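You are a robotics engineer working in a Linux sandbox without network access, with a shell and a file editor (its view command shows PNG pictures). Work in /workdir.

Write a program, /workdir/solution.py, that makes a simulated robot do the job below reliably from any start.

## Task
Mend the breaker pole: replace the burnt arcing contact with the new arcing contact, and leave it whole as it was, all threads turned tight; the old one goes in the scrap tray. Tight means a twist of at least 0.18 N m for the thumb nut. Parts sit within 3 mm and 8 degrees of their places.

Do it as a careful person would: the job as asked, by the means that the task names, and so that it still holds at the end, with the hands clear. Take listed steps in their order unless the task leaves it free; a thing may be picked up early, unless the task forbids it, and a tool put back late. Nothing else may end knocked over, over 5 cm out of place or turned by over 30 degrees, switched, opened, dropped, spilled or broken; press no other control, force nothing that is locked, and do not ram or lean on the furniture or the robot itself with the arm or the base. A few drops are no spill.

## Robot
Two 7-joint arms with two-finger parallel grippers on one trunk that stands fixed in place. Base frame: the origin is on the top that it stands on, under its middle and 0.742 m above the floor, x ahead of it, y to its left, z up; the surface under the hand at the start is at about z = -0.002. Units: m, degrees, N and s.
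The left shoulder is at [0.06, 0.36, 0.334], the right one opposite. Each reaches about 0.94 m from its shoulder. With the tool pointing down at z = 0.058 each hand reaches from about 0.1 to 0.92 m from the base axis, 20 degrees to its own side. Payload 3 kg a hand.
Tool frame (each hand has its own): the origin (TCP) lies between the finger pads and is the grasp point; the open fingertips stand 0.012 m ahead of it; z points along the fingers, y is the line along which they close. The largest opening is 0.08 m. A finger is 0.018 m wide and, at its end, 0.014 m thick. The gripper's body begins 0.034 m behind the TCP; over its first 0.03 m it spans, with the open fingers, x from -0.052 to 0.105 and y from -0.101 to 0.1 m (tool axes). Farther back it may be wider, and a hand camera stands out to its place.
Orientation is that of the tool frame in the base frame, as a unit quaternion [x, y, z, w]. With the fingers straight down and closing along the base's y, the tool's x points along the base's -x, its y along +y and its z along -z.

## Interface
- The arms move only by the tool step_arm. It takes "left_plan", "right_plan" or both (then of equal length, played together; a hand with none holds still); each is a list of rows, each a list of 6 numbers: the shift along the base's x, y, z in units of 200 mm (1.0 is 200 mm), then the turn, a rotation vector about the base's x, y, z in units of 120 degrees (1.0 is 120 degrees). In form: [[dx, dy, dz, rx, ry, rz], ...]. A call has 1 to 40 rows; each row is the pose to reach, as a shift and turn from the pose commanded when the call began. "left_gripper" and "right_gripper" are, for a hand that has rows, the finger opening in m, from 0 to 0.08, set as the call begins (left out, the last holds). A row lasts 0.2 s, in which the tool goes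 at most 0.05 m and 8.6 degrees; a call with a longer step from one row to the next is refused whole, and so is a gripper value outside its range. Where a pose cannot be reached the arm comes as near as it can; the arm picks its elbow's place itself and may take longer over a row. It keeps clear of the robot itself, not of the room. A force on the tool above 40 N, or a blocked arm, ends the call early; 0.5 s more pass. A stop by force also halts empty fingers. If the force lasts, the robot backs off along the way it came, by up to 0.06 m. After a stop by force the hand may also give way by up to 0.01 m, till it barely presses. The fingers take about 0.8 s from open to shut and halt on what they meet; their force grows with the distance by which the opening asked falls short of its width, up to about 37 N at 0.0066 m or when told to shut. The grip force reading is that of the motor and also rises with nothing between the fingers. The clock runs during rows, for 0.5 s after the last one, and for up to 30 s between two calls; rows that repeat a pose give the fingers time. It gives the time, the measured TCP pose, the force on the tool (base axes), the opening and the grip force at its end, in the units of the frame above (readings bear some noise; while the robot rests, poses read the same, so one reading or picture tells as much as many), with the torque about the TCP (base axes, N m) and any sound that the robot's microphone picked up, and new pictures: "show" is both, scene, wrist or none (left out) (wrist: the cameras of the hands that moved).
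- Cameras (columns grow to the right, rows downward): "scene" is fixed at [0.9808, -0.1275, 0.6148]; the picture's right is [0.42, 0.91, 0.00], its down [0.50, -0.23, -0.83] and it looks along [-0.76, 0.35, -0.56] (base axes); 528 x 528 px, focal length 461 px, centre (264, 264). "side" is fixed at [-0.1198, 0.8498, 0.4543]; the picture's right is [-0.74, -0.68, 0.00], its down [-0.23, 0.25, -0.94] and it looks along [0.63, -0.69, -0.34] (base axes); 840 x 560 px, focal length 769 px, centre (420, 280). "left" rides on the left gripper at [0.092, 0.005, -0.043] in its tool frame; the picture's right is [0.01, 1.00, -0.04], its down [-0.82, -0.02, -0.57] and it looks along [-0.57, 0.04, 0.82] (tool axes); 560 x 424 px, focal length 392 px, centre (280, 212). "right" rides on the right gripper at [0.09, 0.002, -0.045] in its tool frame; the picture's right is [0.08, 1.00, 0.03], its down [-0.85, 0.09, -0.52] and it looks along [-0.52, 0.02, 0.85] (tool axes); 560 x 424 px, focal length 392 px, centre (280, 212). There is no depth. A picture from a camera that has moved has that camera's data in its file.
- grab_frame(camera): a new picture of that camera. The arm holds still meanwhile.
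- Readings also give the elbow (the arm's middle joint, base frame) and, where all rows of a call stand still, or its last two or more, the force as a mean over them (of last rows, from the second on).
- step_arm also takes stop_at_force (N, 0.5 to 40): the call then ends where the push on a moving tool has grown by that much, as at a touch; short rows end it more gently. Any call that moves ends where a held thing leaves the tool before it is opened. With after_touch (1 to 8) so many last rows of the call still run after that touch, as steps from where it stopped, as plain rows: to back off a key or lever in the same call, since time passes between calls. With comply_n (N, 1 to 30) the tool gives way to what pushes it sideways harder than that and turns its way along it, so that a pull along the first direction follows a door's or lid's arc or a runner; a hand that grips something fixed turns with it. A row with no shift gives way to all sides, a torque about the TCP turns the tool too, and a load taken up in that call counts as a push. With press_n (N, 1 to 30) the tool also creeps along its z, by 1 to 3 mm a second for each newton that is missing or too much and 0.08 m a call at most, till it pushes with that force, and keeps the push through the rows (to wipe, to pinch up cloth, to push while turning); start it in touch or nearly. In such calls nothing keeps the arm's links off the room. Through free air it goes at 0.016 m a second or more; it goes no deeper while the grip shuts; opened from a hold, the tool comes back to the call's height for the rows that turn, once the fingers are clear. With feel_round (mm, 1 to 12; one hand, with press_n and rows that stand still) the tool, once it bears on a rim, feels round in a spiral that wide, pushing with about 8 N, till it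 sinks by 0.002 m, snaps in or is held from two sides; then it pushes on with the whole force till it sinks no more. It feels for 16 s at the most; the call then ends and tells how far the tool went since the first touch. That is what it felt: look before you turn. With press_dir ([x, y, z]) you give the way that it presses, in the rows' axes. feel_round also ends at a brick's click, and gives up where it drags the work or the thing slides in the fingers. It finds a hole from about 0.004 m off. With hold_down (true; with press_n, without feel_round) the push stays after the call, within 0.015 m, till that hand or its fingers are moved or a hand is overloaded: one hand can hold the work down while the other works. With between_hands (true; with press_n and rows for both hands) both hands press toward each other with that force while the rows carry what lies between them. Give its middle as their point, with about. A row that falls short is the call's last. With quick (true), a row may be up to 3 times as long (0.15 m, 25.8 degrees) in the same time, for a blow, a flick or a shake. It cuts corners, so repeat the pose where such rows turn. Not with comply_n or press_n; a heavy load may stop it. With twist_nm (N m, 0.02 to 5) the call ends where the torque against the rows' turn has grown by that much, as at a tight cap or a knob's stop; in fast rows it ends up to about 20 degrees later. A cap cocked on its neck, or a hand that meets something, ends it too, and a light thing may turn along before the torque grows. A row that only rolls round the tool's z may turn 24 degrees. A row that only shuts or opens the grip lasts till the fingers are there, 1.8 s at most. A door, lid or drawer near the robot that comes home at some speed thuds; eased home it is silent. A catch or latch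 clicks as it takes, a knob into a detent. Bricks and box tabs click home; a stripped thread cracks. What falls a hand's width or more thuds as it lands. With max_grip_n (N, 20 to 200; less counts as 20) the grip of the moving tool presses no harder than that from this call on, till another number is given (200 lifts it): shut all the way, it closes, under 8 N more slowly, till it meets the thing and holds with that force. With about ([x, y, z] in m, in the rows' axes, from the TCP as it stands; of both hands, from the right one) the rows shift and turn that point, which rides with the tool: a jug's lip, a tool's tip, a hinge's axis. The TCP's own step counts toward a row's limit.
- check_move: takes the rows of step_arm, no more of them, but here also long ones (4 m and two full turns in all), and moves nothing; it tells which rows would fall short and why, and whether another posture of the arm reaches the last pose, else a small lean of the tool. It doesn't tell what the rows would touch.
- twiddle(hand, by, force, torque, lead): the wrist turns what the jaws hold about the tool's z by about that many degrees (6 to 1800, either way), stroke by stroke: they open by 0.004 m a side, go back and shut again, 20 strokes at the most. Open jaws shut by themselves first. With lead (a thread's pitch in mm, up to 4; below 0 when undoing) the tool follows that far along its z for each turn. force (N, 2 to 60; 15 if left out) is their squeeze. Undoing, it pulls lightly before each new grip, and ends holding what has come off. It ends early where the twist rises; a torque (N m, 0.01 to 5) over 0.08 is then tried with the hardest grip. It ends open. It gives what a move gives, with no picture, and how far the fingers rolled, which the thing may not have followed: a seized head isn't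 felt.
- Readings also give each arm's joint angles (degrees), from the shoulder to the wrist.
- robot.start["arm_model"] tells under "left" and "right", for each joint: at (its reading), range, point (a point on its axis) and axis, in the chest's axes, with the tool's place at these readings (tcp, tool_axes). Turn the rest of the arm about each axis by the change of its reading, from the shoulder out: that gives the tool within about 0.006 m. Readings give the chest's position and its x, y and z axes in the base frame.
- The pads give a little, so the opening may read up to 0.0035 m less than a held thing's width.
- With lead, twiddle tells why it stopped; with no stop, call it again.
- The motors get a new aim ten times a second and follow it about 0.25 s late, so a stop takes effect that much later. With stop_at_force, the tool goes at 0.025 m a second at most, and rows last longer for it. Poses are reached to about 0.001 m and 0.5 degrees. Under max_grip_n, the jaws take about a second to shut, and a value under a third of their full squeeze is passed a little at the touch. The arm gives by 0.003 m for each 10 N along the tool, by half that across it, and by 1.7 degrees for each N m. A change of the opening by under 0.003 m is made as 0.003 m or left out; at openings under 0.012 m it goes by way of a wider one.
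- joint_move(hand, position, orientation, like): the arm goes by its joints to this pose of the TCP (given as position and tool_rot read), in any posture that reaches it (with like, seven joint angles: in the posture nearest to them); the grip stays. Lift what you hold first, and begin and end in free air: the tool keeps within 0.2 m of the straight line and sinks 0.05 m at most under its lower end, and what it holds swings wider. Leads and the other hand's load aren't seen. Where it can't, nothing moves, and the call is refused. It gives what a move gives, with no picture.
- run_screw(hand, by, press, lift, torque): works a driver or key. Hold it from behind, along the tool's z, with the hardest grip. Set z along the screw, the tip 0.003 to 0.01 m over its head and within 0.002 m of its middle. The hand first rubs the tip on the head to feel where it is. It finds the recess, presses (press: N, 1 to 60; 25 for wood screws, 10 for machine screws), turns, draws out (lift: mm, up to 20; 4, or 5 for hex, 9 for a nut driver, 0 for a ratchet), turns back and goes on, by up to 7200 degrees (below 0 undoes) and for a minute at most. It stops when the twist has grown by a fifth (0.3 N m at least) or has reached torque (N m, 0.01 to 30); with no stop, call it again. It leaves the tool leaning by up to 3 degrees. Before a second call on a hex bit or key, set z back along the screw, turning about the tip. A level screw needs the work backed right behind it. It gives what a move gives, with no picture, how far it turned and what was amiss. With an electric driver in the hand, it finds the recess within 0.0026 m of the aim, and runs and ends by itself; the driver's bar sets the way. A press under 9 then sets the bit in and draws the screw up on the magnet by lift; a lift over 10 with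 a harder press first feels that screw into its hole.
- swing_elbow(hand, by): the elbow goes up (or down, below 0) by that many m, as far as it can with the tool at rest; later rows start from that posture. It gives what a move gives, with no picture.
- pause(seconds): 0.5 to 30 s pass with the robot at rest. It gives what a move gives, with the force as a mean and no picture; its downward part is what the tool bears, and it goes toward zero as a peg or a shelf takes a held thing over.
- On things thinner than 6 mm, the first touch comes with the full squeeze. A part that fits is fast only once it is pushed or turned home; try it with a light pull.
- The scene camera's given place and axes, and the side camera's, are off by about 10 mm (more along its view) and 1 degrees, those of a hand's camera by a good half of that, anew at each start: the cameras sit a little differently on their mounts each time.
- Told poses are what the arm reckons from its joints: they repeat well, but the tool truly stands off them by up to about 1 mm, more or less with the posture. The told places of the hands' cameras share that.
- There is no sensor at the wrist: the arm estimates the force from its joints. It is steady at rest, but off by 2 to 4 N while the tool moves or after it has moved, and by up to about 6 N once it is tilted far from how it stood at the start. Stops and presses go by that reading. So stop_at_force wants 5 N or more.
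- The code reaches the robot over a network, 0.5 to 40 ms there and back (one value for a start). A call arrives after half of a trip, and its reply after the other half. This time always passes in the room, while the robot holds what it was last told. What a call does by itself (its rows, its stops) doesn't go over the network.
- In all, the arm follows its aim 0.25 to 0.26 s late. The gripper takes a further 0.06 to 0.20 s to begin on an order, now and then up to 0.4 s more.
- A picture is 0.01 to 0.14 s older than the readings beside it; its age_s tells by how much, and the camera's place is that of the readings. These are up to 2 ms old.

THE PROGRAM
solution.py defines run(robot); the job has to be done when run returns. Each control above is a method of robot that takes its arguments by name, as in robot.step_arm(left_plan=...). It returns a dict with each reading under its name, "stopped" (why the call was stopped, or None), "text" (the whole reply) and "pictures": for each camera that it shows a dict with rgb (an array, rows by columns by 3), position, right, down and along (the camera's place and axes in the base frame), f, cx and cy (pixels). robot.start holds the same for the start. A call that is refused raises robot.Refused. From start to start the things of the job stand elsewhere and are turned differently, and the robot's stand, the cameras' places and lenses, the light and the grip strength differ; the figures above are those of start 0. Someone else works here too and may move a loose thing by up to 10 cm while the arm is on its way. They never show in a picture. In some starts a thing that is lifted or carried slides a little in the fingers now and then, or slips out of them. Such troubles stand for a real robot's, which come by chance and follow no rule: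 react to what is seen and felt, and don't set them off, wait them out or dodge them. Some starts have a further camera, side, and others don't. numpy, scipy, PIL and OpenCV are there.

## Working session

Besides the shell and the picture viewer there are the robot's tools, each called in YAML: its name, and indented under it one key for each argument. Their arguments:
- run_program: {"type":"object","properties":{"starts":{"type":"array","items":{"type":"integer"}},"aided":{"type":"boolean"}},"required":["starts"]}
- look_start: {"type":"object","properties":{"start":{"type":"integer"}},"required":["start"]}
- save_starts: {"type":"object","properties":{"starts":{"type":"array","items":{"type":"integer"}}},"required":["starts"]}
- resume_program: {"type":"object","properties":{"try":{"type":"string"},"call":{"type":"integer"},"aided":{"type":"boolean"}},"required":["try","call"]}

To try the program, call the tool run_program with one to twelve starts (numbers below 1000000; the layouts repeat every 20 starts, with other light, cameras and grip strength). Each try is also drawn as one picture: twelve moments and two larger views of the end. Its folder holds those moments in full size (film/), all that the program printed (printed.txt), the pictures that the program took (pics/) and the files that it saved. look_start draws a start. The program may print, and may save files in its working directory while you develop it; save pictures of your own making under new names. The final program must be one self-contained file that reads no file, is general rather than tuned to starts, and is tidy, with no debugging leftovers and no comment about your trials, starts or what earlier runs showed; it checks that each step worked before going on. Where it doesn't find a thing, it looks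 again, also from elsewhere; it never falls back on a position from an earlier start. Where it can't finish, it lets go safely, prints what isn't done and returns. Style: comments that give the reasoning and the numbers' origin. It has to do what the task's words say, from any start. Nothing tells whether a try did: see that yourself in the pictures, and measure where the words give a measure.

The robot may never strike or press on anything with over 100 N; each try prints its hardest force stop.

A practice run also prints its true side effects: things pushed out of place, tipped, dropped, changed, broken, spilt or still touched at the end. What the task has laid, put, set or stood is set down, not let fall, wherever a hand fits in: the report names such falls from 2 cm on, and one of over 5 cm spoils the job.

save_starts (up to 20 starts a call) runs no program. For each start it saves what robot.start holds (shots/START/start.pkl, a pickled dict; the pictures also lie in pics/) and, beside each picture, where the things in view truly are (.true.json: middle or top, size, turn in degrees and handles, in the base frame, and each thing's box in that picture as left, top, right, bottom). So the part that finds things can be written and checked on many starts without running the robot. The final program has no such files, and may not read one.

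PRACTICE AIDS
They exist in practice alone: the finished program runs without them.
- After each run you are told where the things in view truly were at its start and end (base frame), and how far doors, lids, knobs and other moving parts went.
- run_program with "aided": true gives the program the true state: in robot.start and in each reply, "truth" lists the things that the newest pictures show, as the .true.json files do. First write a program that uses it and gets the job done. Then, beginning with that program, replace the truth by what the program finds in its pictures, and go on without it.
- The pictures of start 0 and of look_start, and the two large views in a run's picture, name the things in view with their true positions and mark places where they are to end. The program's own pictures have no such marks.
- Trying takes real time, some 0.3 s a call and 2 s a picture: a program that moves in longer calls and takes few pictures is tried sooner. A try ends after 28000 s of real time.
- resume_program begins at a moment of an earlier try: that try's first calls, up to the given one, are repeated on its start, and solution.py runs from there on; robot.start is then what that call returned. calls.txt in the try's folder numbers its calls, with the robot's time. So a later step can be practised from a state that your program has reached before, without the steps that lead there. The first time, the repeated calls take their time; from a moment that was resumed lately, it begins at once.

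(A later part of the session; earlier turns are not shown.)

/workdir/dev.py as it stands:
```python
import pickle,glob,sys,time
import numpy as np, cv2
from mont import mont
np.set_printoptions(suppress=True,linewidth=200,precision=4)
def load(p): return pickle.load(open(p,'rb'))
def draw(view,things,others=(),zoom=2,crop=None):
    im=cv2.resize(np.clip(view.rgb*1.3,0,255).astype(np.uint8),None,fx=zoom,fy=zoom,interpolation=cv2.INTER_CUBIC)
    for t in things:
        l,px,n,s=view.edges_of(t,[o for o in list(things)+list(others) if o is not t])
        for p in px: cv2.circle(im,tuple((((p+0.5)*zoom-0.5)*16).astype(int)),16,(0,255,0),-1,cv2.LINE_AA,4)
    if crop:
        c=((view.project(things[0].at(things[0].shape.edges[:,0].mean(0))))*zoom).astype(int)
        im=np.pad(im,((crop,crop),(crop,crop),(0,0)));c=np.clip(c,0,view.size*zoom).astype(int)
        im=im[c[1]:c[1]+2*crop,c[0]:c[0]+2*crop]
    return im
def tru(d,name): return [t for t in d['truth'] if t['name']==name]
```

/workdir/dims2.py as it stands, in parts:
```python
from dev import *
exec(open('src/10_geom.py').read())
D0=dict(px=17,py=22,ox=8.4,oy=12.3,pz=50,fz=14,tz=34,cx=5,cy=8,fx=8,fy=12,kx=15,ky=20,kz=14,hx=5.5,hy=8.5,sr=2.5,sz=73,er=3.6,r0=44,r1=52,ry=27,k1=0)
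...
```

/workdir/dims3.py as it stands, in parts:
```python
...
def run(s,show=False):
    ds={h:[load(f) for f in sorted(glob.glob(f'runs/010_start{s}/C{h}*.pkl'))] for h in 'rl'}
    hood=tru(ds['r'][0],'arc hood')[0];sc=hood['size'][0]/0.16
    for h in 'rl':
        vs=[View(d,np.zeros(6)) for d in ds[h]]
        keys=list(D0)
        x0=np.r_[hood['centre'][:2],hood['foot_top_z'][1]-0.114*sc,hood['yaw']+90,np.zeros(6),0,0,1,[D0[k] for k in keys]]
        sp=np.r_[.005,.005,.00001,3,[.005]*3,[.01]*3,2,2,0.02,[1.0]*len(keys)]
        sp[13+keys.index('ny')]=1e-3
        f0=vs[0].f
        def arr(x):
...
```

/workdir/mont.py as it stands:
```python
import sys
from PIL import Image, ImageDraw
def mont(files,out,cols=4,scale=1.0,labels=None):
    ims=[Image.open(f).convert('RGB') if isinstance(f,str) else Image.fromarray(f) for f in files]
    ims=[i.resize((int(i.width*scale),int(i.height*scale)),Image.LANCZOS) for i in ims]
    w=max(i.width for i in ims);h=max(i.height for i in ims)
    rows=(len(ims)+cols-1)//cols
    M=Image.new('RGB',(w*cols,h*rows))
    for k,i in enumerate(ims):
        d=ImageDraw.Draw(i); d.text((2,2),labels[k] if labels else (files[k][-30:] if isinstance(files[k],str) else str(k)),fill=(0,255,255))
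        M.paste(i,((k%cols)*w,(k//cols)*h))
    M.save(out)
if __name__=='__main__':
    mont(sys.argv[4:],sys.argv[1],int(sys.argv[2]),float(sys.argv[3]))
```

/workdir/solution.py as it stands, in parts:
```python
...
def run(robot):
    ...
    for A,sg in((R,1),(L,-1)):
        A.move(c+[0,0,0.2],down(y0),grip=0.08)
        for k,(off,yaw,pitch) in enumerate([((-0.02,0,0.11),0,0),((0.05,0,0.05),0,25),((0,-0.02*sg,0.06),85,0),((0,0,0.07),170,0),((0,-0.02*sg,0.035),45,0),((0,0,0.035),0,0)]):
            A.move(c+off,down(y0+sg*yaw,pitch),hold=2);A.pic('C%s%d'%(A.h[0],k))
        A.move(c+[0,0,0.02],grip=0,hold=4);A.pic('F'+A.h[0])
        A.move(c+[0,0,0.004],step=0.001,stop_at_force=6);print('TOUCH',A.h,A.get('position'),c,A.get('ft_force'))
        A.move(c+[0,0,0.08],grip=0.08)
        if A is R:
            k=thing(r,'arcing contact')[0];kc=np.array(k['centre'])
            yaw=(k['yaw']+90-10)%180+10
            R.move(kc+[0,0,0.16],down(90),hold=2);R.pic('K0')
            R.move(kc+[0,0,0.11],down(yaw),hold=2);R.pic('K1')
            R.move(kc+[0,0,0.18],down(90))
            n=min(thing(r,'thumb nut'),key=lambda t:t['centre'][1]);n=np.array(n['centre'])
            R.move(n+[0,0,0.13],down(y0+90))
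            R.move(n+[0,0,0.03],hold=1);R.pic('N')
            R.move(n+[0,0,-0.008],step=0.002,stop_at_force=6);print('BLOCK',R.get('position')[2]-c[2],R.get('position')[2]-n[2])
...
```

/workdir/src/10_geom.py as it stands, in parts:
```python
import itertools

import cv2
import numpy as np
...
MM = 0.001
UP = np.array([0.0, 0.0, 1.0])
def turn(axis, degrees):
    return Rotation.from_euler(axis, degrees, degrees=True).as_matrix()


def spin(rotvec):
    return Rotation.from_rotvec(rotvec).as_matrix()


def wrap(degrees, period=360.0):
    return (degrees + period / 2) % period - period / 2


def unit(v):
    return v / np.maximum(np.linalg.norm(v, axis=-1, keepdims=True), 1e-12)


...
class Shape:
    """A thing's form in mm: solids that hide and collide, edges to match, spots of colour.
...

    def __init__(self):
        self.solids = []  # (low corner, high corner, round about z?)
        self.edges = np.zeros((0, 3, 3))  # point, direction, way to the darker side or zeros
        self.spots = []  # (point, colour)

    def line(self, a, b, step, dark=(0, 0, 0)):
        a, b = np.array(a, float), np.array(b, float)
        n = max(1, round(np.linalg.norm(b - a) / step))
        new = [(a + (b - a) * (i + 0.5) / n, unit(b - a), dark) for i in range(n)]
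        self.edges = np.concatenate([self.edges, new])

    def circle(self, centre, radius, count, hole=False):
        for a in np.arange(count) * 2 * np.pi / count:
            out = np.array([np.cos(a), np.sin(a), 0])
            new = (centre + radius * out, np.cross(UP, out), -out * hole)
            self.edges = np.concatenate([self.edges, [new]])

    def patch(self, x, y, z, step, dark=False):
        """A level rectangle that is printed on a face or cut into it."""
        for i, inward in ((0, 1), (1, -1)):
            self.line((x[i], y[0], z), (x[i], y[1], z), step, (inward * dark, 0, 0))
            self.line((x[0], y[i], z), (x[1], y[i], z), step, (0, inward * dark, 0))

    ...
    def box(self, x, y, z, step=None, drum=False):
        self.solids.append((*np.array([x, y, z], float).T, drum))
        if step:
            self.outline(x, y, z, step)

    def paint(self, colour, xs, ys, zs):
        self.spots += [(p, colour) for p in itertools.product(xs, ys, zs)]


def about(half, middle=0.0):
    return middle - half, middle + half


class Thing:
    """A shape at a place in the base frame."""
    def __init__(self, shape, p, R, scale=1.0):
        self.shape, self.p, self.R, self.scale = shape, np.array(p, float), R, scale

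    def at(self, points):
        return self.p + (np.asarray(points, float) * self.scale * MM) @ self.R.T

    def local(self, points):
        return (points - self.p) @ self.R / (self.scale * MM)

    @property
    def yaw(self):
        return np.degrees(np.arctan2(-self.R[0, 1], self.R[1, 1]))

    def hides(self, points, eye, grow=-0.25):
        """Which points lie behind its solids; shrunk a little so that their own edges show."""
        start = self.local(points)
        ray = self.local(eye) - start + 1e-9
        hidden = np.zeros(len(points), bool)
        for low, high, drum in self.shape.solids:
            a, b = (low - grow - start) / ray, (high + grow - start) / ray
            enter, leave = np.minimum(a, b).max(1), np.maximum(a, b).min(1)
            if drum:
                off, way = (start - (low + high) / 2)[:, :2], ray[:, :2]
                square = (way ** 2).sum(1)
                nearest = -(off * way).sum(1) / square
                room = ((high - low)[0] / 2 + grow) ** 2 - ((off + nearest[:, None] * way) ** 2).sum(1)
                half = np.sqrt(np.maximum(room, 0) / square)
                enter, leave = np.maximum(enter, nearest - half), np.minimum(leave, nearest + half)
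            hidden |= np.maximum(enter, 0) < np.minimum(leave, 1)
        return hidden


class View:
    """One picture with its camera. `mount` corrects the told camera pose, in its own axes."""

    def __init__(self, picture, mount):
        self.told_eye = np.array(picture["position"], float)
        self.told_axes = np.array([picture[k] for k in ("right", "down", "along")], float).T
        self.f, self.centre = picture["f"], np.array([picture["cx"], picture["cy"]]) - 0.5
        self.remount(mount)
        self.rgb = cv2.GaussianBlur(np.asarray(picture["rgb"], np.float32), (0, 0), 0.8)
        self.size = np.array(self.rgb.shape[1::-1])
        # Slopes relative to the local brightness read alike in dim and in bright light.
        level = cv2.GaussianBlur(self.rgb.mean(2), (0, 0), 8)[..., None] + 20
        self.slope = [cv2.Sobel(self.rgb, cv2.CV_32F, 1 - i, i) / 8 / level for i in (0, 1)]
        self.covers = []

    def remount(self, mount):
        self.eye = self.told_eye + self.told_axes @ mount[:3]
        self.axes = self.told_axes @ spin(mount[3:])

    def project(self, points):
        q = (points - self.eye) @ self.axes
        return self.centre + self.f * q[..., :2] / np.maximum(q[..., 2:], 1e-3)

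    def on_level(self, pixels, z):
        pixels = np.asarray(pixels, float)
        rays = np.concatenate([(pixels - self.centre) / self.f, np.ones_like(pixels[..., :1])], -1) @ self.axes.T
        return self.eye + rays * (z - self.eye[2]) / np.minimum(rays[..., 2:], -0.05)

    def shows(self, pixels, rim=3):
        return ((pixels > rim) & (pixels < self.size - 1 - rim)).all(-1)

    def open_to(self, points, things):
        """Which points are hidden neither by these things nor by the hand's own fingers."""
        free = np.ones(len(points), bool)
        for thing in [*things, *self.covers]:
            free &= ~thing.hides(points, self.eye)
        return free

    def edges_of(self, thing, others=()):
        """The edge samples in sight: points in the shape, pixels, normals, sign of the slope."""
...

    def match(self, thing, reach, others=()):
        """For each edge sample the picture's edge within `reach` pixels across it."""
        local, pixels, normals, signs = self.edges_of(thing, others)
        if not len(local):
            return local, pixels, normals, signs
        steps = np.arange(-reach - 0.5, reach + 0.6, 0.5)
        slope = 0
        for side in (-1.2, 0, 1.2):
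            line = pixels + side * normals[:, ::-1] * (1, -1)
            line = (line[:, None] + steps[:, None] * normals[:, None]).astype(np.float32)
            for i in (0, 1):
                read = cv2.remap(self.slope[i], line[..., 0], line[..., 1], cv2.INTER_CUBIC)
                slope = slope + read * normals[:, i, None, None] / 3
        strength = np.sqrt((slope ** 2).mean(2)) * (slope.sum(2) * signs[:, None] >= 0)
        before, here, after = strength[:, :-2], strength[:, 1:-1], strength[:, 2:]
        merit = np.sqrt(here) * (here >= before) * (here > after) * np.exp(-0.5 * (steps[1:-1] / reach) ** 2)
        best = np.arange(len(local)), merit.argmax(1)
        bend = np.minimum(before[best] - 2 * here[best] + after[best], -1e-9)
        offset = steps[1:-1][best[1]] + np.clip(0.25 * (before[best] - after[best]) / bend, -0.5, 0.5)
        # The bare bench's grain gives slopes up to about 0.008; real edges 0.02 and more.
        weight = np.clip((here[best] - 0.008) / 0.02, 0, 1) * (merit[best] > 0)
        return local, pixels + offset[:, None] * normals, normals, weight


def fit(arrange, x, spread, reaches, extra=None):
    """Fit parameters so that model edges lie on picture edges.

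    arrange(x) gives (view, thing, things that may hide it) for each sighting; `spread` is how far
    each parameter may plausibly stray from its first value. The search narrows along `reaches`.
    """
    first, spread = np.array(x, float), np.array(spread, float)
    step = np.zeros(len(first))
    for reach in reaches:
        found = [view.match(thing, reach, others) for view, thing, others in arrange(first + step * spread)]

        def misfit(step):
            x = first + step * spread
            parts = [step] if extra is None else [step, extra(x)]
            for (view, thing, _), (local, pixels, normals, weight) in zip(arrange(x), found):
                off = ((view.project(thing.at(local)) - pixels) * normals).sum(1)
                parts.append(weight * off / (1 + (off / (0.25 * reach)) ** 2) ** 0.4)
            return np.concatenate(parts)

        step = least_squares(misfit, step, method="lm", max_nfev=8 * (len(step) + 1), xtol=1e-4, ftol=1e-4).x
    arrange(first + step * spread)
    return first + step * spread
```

View /workdir/v/a.png

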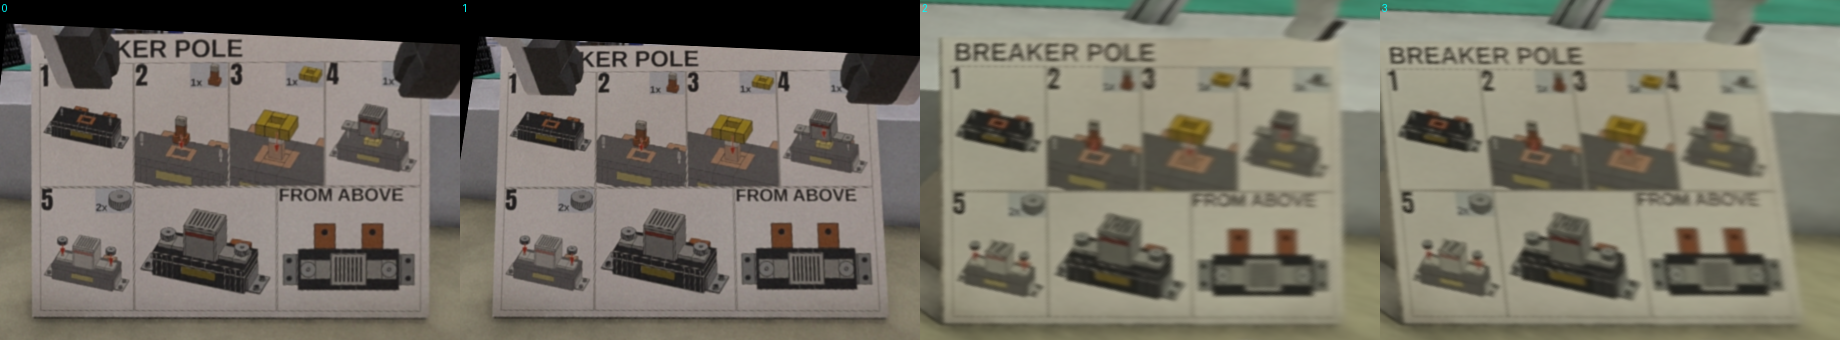

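```bash
cd /workdir; python3 - <<'E'
s=open('src/10_geom.py').read()
s=s.replace('''    def __init__(self):
        self.solids = []''','''    def __init__(self, repeat=180.0, rests=()):
        self.repeat = repeat  # upright, it looks the same after a turn by so many degrees
        self.rests = [np.eye(3), *rests]  # the ways it can lie, upright first
        self.solids = []''')
s=s.replace('''    def hides(self, points, eye''','''    @property
    def tilt(self):
        return np.degrees(np.arccos(np.clip(self.R[2, 2], -1, 1)))

    def corners(self):
        return self.at([c for low, high, _ in self.shape.solids for c in itertools.product(*zip(low, high))])

    @property
    def middle(self):
        local = self.local(self.corners())
        return self.at((local.min(0) + local.max(0)) / 2)

    def moved(self, shift=(0, 0, 0), R=np.eye(3), grow=1.0):
        return Thing(self.shape, self.p + shift, R @ self.R, self.scale * grow)

    def distance(self, points):
        """From each point to its nearest solid in m; below 0 inside."""
        local, nearest = self.local(points), np.inf
        for low, high, _ in self.shape.solids:
            out = np.maximum(low - local, local - high)
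            nearest = np.minimum(nearest, np.linalg.norm(np.maximum(out, 0), axis=-1) + np.minimum(out.max(-1), 0))
        return nearest * self.scale * MM

    def hides(self, points, eye''')
s=s.replace("import itertools\n","import itertools\nfrom functools import cached_property\n")
s=s.replace('''    def __init__(self, picture, mount):''','''    def __init__(self, picture, mount, white=(1, 1, 1)):''')
s=s.replace('''np.asarray(picture["rgb"], np.float32), (0, 0), 0.8)''','''np.float32(picture["rgb"]) / np.float32(white), (0, 0), 0.8)''')
s=s.replace('''    def remount(self, mount):''','''    @cached_property
    def colours(self):
        """How much each pixel looks like each colour, 0 to 1, from the logs of channel ratios.

        Measured red/green and green/blue: keeper 0.2 and 1.5, copper 0.6 to 0.9 and 0.6 to 1.5,
        tray above 1 in red/green, benches up to 0.25 and 0.45.
        """
        r, g, b = np.log(self.rgb + 5).transpose(2, 0, 1)
        light = self.rgb.mean(2) / np.percentile(self.rgb.mean(2), 65)
        return {
            "yellow": ramp(g - b, 0.5, 0.8) * ramp(r - g, 0.5, 0.4),
            "copper": ramp(r - g, 0.3, 0.45) * ramp(g - b, 0.15, 0.35),
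            "red": ramp(r - g, 0.5, 0.8),
            "grey": ramp(np.hypot(r - g, g - b), 0.35, 0.15) * ramp(light, 0.4, 0.6),
            "dark": ramp(light, 0.85, 0.6),
        }

    @cached_property
    def strokes(self):
        """Eight maps, 0 to 1, of edges whose normals lie at 0, 22.5, ... degrees."""
        gx, gy = self.slope
        xx, xy, yy = (gx * gx).mean(2), (gx * gy).mean(2), (gy * gy).mean(2)
        strength, twice = ramp(np.sqrt(xx + yy), 0.012, 0.05), np.arctan2(2 * xy, xx - yy)
        return [strength * ramp(np.cos(twice - k * np.pi / 4), 0.5, 0.9) for k in range(8)]

    def remount(self, mount):''')
s=s.replace('''def unit(v):''','''def ramp(value, zero, one):
    return np.clip((value - zero) / (one - zero), 0, 1)


def unit(v):''')
s=s.replace("np.clip((here[best] - 0.008) / 0.02, 0, 1)","ramp(here[best], 0.008, 0.028)")
s=s.replace('''    def match(self, thing''','''    def spots_of(self, thing, others=()):
        points = thing.at([p for p, _ in thing.shape.spots])
        keep = self.shows(self.project(points)) & self.open_to(points, [thing, *others])
        return points[keep], [colour for (_, colour), k in zip(thing.shape.spots, keep) if k]

    def match(self, thing''')
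s=s.replace('''

def fit(arrange''','''
    def support(self, thing, others=(), slack=1.5):
        """0 to 1: the share of its edges that the picture shows in place, times that of its colours."""
        local, pixels, _, weight = self.match(thing, slack, others)
        points, colours = self.spots_of(thing, others)
        facing = (~thing.hides(thing.at(thing.shape.edges[:, 0]), self.eye)).sum()
        if len(local) < 0.4 * facing or not colours:
            return 0.0
        spots = self.project(points).round().astype(int)
        return np.sqrt(weight).mean() * np.mean([self.colours[c][v, u] for c, (u, v) in zip(colours, spots)])


def fit(arrange''')
s+='''

def refine(views, thing, others=(), reaches=(5, 3, 2), rise=0.0, grow=0.0, lean=0.0):
    """The thing shifted and turned on its support till its edges match; height, size and lean are
    free as far as `rise` (m), `grow` (share) and `lean` (degrees) allow."""
    def placed(x):
        return thing.moved(x[:3], spin(np.radians(x[3:6])), 1 + x[6])

    spread = np.maximum([0.01, 0.01, rise, lean, lean, 10, grow], 1e-7)
    return placed(fit(lambda x: [(view, placed(x), others) for view in views], np.zeros(7), spread, reaches))


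def search(view, guesses, centre, radius, step, others=(), tries=8, **freedom):
    """Slide each guess over a level grid round `centre` and refine the likeliest few.

    Gives (support, thing). The guesses bring their own height, turn and size.
    """
    grid = np.mgrid[-radius:radius + step / 2:step, -radius:radius + step / 2:step].reshape(2, -1).T
    grid = grid[np.linalg.norm(grid, axis=1) <= radius] + centre[:2]
    middles = np.c_[grid, np.full(len(grid), guesses[0].middle[2])]
    middles = middles[view.shows(view.project(middles))]
    middles = middles[view.open_to(middles, others)]
    if not len(middles):
        return 0.0, None
    # Edges are widened by half a grid step, so that no pose between two grid points is missed.
    width = 2 * max(1, round(0.5 * step * view.f / np.linalg.norm(middles - view.eye, axis=1).mean())) + 1
    maps = [cv2.blur(cv2.dilate(m, np.ones((width, width))), (3, 3)) for m in view.strokes]
    maps = np.stack(maps + list(view.colours.values()))
    names = list(view.colours)
    # Which edges face the camera changes slowly, so it is worked out once for each 9 cm cell.
    cells = np.unique(((middles[:, :2] - centre[:2]) / 0.09).round(), axis=0, return_inverse=True)[1].ravel()
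    ranked = []
    for cell, guess in itertools.product(range(cells.max() + 1), guesses):
        shifts = (middles[cells == cell] - guess.middle) * (1, 1, 0)
        there = guess.moved(shifts.mean(0))
        local, _, normals, _ = view.edges_of(there)
        spots, colours = view.spots_of(there)
        if len(local) < 0.15 * len(guess.shape.edges) or not colours:
            continue
        thin = slice(None, None, 1 + len(local) // 70)
        layers = (np.arctan2(normals[thin, 1], normals[thin, 0]) * 8 / np.pi).round().astype(int) % 8
        points = np.concatenate([there.at(local[thin]), spots])
        pixels = view.project(points + (shifts - shifts.mean(0))[:, None])
        u, v = np.clip(pixels.round(), 0, view.size - 1).astype(int).transpose(2, 0, 1)
        hits = maps[np.r_[layers, [8 + names.index(c) for c in colours]], v, u] * view.shows(pixels)
        score = hits[:, :len(layers)].mean(1) * hits[:, len(layers):].mean(1)
        ranked += [(score[i], guess.moved(shifts[i])) for i in np.argsort(-score)[:2]]
    ranked.sort(key=lambda entry: -entry[0])
    reaches = (width / 2 + 3, width / 4 + 2, 2.5, 2)
    found = [refine([view], thing, others, reaches, **freedom) for score, thing in ranked[:tries] if score > 0.1]
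    return max(((view.support(thing, others), thing) for thing in found), key=lambda e: e[0], default=(0.0, None))


def lying(shape, scale, level, rests, yaw_step):
    """Guesses of a shape that lies on a level in these ways, at all turns that look different."""
    guesses = []
    for rest in rests:
        upright = rest[2, 2] > 0.99
        for yaw in np.arange(0, shape.repeat if upright else 360, yaw_step):
            thing = Thing(shape, (0, 0, 0), turn("z", yaw) @ rest, scale)
            guesses.append(thing.moved(UP * (level - thing.corners()[:, 2].min())))
    return guesses
'''
open('src/10_geom.py','w').write(s)
E
cat > src/20_shapes.py <<'E'


# The things' forms, measured from hand-camera pictures, in mm for a hood 160 mm long. The pole and
# all its parts share one scale, which is measured anew each time.
BODY_TOP, SOCKET_FLOOR, EAR_TOP, STUD_TOP, HOOD_TOP = 50, 36, 57, 73, 114
STUD_Y = 68


def body_shape():
    shape = Shape(360)
    shape.box(about(35), about(85), (0, BODY_TOP))
    shape.patch(about(35), about(85), BODY_TOP, 8)
    shape.box(about(27), about(109), (0, 9))  # feet and bolts
    for side in (-1, 1):
        shape.box((35, 77), about(17, 40 * side), (0, 30))  # copper lugs
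        shape.patch((30, 77), about(17, 40 * side), 30, 8)
        shape.circle(np.array([63, 40 * side, 30]), 5.3, 12, hole=True)
        shape.box(about(3), about(3, STUD_Y * side), (BODY_TOP, STUD_TOP), drum=True)
    shape.paint("copper", (55, 71), (-51, -29, 29, 51), [30])
    shape.paint("dark", about(26), (-72, -48, 48, 72), [BODY_TOP])
    return shape


def socket_shape():
    shape = Shape()
    shape.box(about(17), about(22), (BODY_TOP - 1, BODY_TOP))
    shape.patch(about(17), about(22), BODY_TOP, 5)
    shape.patch(about(8.5), about(12.5), BODY_TOP, 3, dark=True)
    shape.paint("copper", about(13), about(17), [BODY_TOP])
    shape.paint("dark", about(4), about(7), [BODY_TOP])
    return shape


def hood_shape(shape=None, foot=0):
    shape = shape or Shape(rests=[turn("y", 90)])
    top, ear = foot + 64, foot + 7
    shape.box(about(27), about(30), (foot, top))
    shape.box(about(16), about(80), (foot, ear))
    shape.patch(about(26.4), about(29.7), top, 9)  # a little inside the box: the rim is rounded
    shape.patch(about(16), about(80), ear, 8)
    for slot in range(-3, 4):
        shape.patch(about(20.9), about(1.7, 7 * slot), top, 12, dark=True)
    for side in (-1, 1):
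        for level, way in ((44, 1), (52, -1)):  # the red stripe
            shape.line((27 * side, -27, foot + level), (27 * side, 27, foot + level), 9, way * UP)
        for y in about(30):
            shape.line((27 * side, y, foot), (27 * side, y, top - 8), 14)
        if not foot:
            shape.circle(np.array([0, STUD_Y * side, ear]), 3.3, 12, hole=True)
    shape.paint("grey", about(23.5), about(26), [top])
    shape.paint("grey", about(8), about(47), [ear])
    shape.paint("red", about(27), about(15), [foot + 48])
    return shape


def nut_shape():
    shape = Shape(1, rests=[turn("y", 90)])
    shape.box(about(13), about(13), (0, 16), drum=True)
    for level in (0, 16):
        shape.circle(level * UP, 12.9, 24)
        shape.circle(level * UP, 3.3, 12, hole=True)
        shape.paint("grey", about(6), about(6), [level])
        shape.paint("dark", about(0.7), about(0.7), [level])
    return shape


def keeper_shape():
    shape = Shape(rests=[turn("y", 90), turn("x", 90)])
    shape.box(about(15), about(20), (0, 14), 5)
    for level in (0, 14):
        shape.patch(about(5.6), about(8.6), level, 4, dark=True)
    shape.paint("yellow", about(10), about(14), (0, 14))
    shape.paint("yellow", about(15), about(10), [7])
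    shape.paint("yellow", about(7), about(20), [7])
    return shape


def contact_shape(stem, tip):
    # On its side it rests on the foot's edge and the stem's end, 6 or 8 degrees past level.
    shape = Shape(rests=[turn("y", 96), turn("x", 98)])
    shape.box(about(8), about(12), (0, 14), 4.5)
    shape.box(about(5), about(8), (14, 43))
    shape.box(about(3.5), about(6.5), (43, 48))
    shape.patch(about(5), about(8), 35, 3.5)
    shape.patch(about(3.5), about(6.5), 48, 3.5)
    for x, y in itertools.product(about(5), about(8)):
        shape.line((x, y, 14), (x, y, 43), 5)
    shape.paint(stem, about(8), about(6), [7])
    shape.paint(stem, [0], about(12), [7])
    shape.paint(stem, about(4), about(10), [14])
    shape.paint(tip, [0], [0], [48])
    for colour, levels in ((stem, (20, 29)), (tip, [40])):
        shape.paint(colour, about(5), [0], levels)
        shape.paint(colour, [0], about(8), levels)
    return shape


def tray_shape():
    shape = Shape()
    shape.box(about(48), about(62.5), (0, 4))
    for side in (-1, 1):
        shape.box(about(2, 46 * side), about(62.5), (0, 30))
        shape.box(about(48), about(2, 60.5 * side), (0, 30))
        shape.line((48 * side, -50, 30), (48 * side, 50, 30), 8)
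        shape.line((-36, 62.5 * side, 30), (36, 62.5 * side, 30), 8)
    shape.paint("red", (-38, 0, 38), (-52, -20, 20, 52), [31])
    return shape


def leaflet_shape():
    """The sheet on its stand; here x runs up the sheet from its foot and z out of it."""
    shape = Shape(360)
    shape.box((0, 285), about(200), (-150, 0))
    shape.line((0, -199, 0), (0, 199, 0), 14)
    for y in about(199):
        shape.line((0, y, 0), (130, y, 0), 14)
    shape.patch((27, 67), (-168, -69), 0, 12, dark=True)  # the drawing of the pole from above
    shape.paint("dark", (32, 62), (-155, -82), [0])
    shape.paint("dark", [45], (0, 20, 60), [0])
    shape.paint("grey", (14, 100), (-175, -58, 85, 180), [0])
    shape.paint("copper", [76], (-142, -95), [0])
    return shape


def stands_shape():
    """The two arms' feet and columns and the mast between them, in the base frame."""
    shape = Shape(360)
    for y in about(360):
        shape.box((-120, 165), about(115, y), (0, 25))
        shape.box((-120, 145), about(90, y), (0, 330))
    shape.box((-120, 90), about(70), (0, 600))
    return shape


def fingers_shape(opening):
    """The fingers in the tool frame, a little enlarged, as they cover the hand camera's view."""
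    shape = Shape()
    for side in (-1, 1):
        shape.box(about(11), about(9, side * (opening / MM / 2 + 8)), (-10, 14))
        shape.box(about(13), about(15, side * (opening / MM / 2 + 14)), (-40, -2))
    return shape


BODY, SOCKET, HOOD, NUT, KEEPER = body_shape(), socket_shape(), hood_shape(), nut_shape(), keeper_shape()
CLOSED_POLE = hood_shape(body_shape(), BODY_TOP)
NEW_CONTACT, BURNT_CONTACT = contact_shape("copper", "grey"), contact_shape("dark", "dark")
TRAY, LEAFLET = tray_shape(), leaflet_shape()
LEAFLET_LEAN = turn("y", -60)
E
cat > t.py <<'E'
from dev import *
exec(open('src/10_geom.py').read()+open('src/20_shapes.py').read())
ims=[]
for s in (1,4,6,7,8,13):
    ds=[load(f'runs/010_start{s}/S{i}.pkl') for i in range(3)];vs=[View(d,np.zeros(6)) for d in ds]
    def rep(n,res,name,off=0):
        t=tru(ds[0],name)[0]
        print(s,n,'%.1fs'%(time.time()-t0),' | '.join('%.2f %s %.1f %.2f'%(q,((th.p[:2]+off*th.R[:2,0]*2-t['centre'][:2])*1000).round(),wrap(th.yaw-t['yaw']-90,180),th.scale) if th else 'none' for q,th in res))
        return max(res,key=lambda e:e[0])[1]
    t0=time.time()
    G=[Thing(CLOSED_POLE,(0,0,-.005),turn('z',y),k) for y in range(-24,25,6) for k in (.9,.97,1.04,1.11)]
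    pole=rep('pole',[search(v,G,v.on_level(v.centre,0),.3,.008,grow=.1) for v in vs],'arc hood')
    t0=time.time()
    G=[Thing(LEAFLET,(0,0,0),turn('z',y)@LEAFLET_LEAN,k) for y in range(-40,41,4) for k in (.97,1.04,1.11)]
    leaf=rep('leaf',[search(v,G,pole.at([280,0,0]),.25,.012,grow=.1) for v in vs],'leaflet',.092)
    t0=time.time()
    tray=rep('tray',[search(v,lying(TRAY,1,-.005,TRAY.rests,10),v.on_level(v.centre,0),.4,.008,[pole,leaf],grow=.05) for v in vs],'scrap tray')
    t0=time.time()
    k=rep('cont',[search(v,lying(NEW_CONTACT,pole.scale,-.005,NEW_CONTACT.rests[:1],22.5),v.on_level(v.centre,0),.4,.004,[pole,leaf,tray]) for v in vs],'arcing contact')
    ims.append(draw(vs[1],[pole,leaf,tray,k],zoom=1.15))
mont(ims,'v/a.png',3)
E
python3 t.py
```

```text
1 pole 6.3s 0.97 [ 7. -4.] -0.5 1.06 | 0.89 [6. 2.] -0.4 1.06 | 0.85 [6. 7.] -0.5 1.06
1 leaf 1.6s 0.64 [-24.  60.] 0.4 1.00 | 0.76 [3. 3.] 0.4 0.98 | 0.98 [2. 8.] 0.3 0.98
1 tray 2.0s 1.00 [5. 1.] -0.7 0.94 | 1.00 [5. 7.] 0.0 0.96 | none
1 cont 2.9s 0.31 [  89. -197.] -62.8 1.06 | 0.55 [ 8. -3.] 1.5 1.06 | 0.33 [  75. -121.] 35.9 1.06
4 pole 6.6s 0.33 [  1. -33.] -3.9 0.88 | 0.82 [-3. -7.] -0.2 1.00 | 0.80 [-4. -5.] -0.2 1.00Traceback (most recent call last):
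  File "/workdir/t.py", line 15, in <module>
    leaf=rep('leaf',[search(v,G,pole.at([280,0,0]),.25,.012,grow=.1) for v in vs],'leaflet',.092)
  File "/workdir/t.py", line 7, in rep
    t=tru(ds[0],name)[0]
      ~~~~~~~~~~~~~~~^^^
IndexError: list index out of range
```

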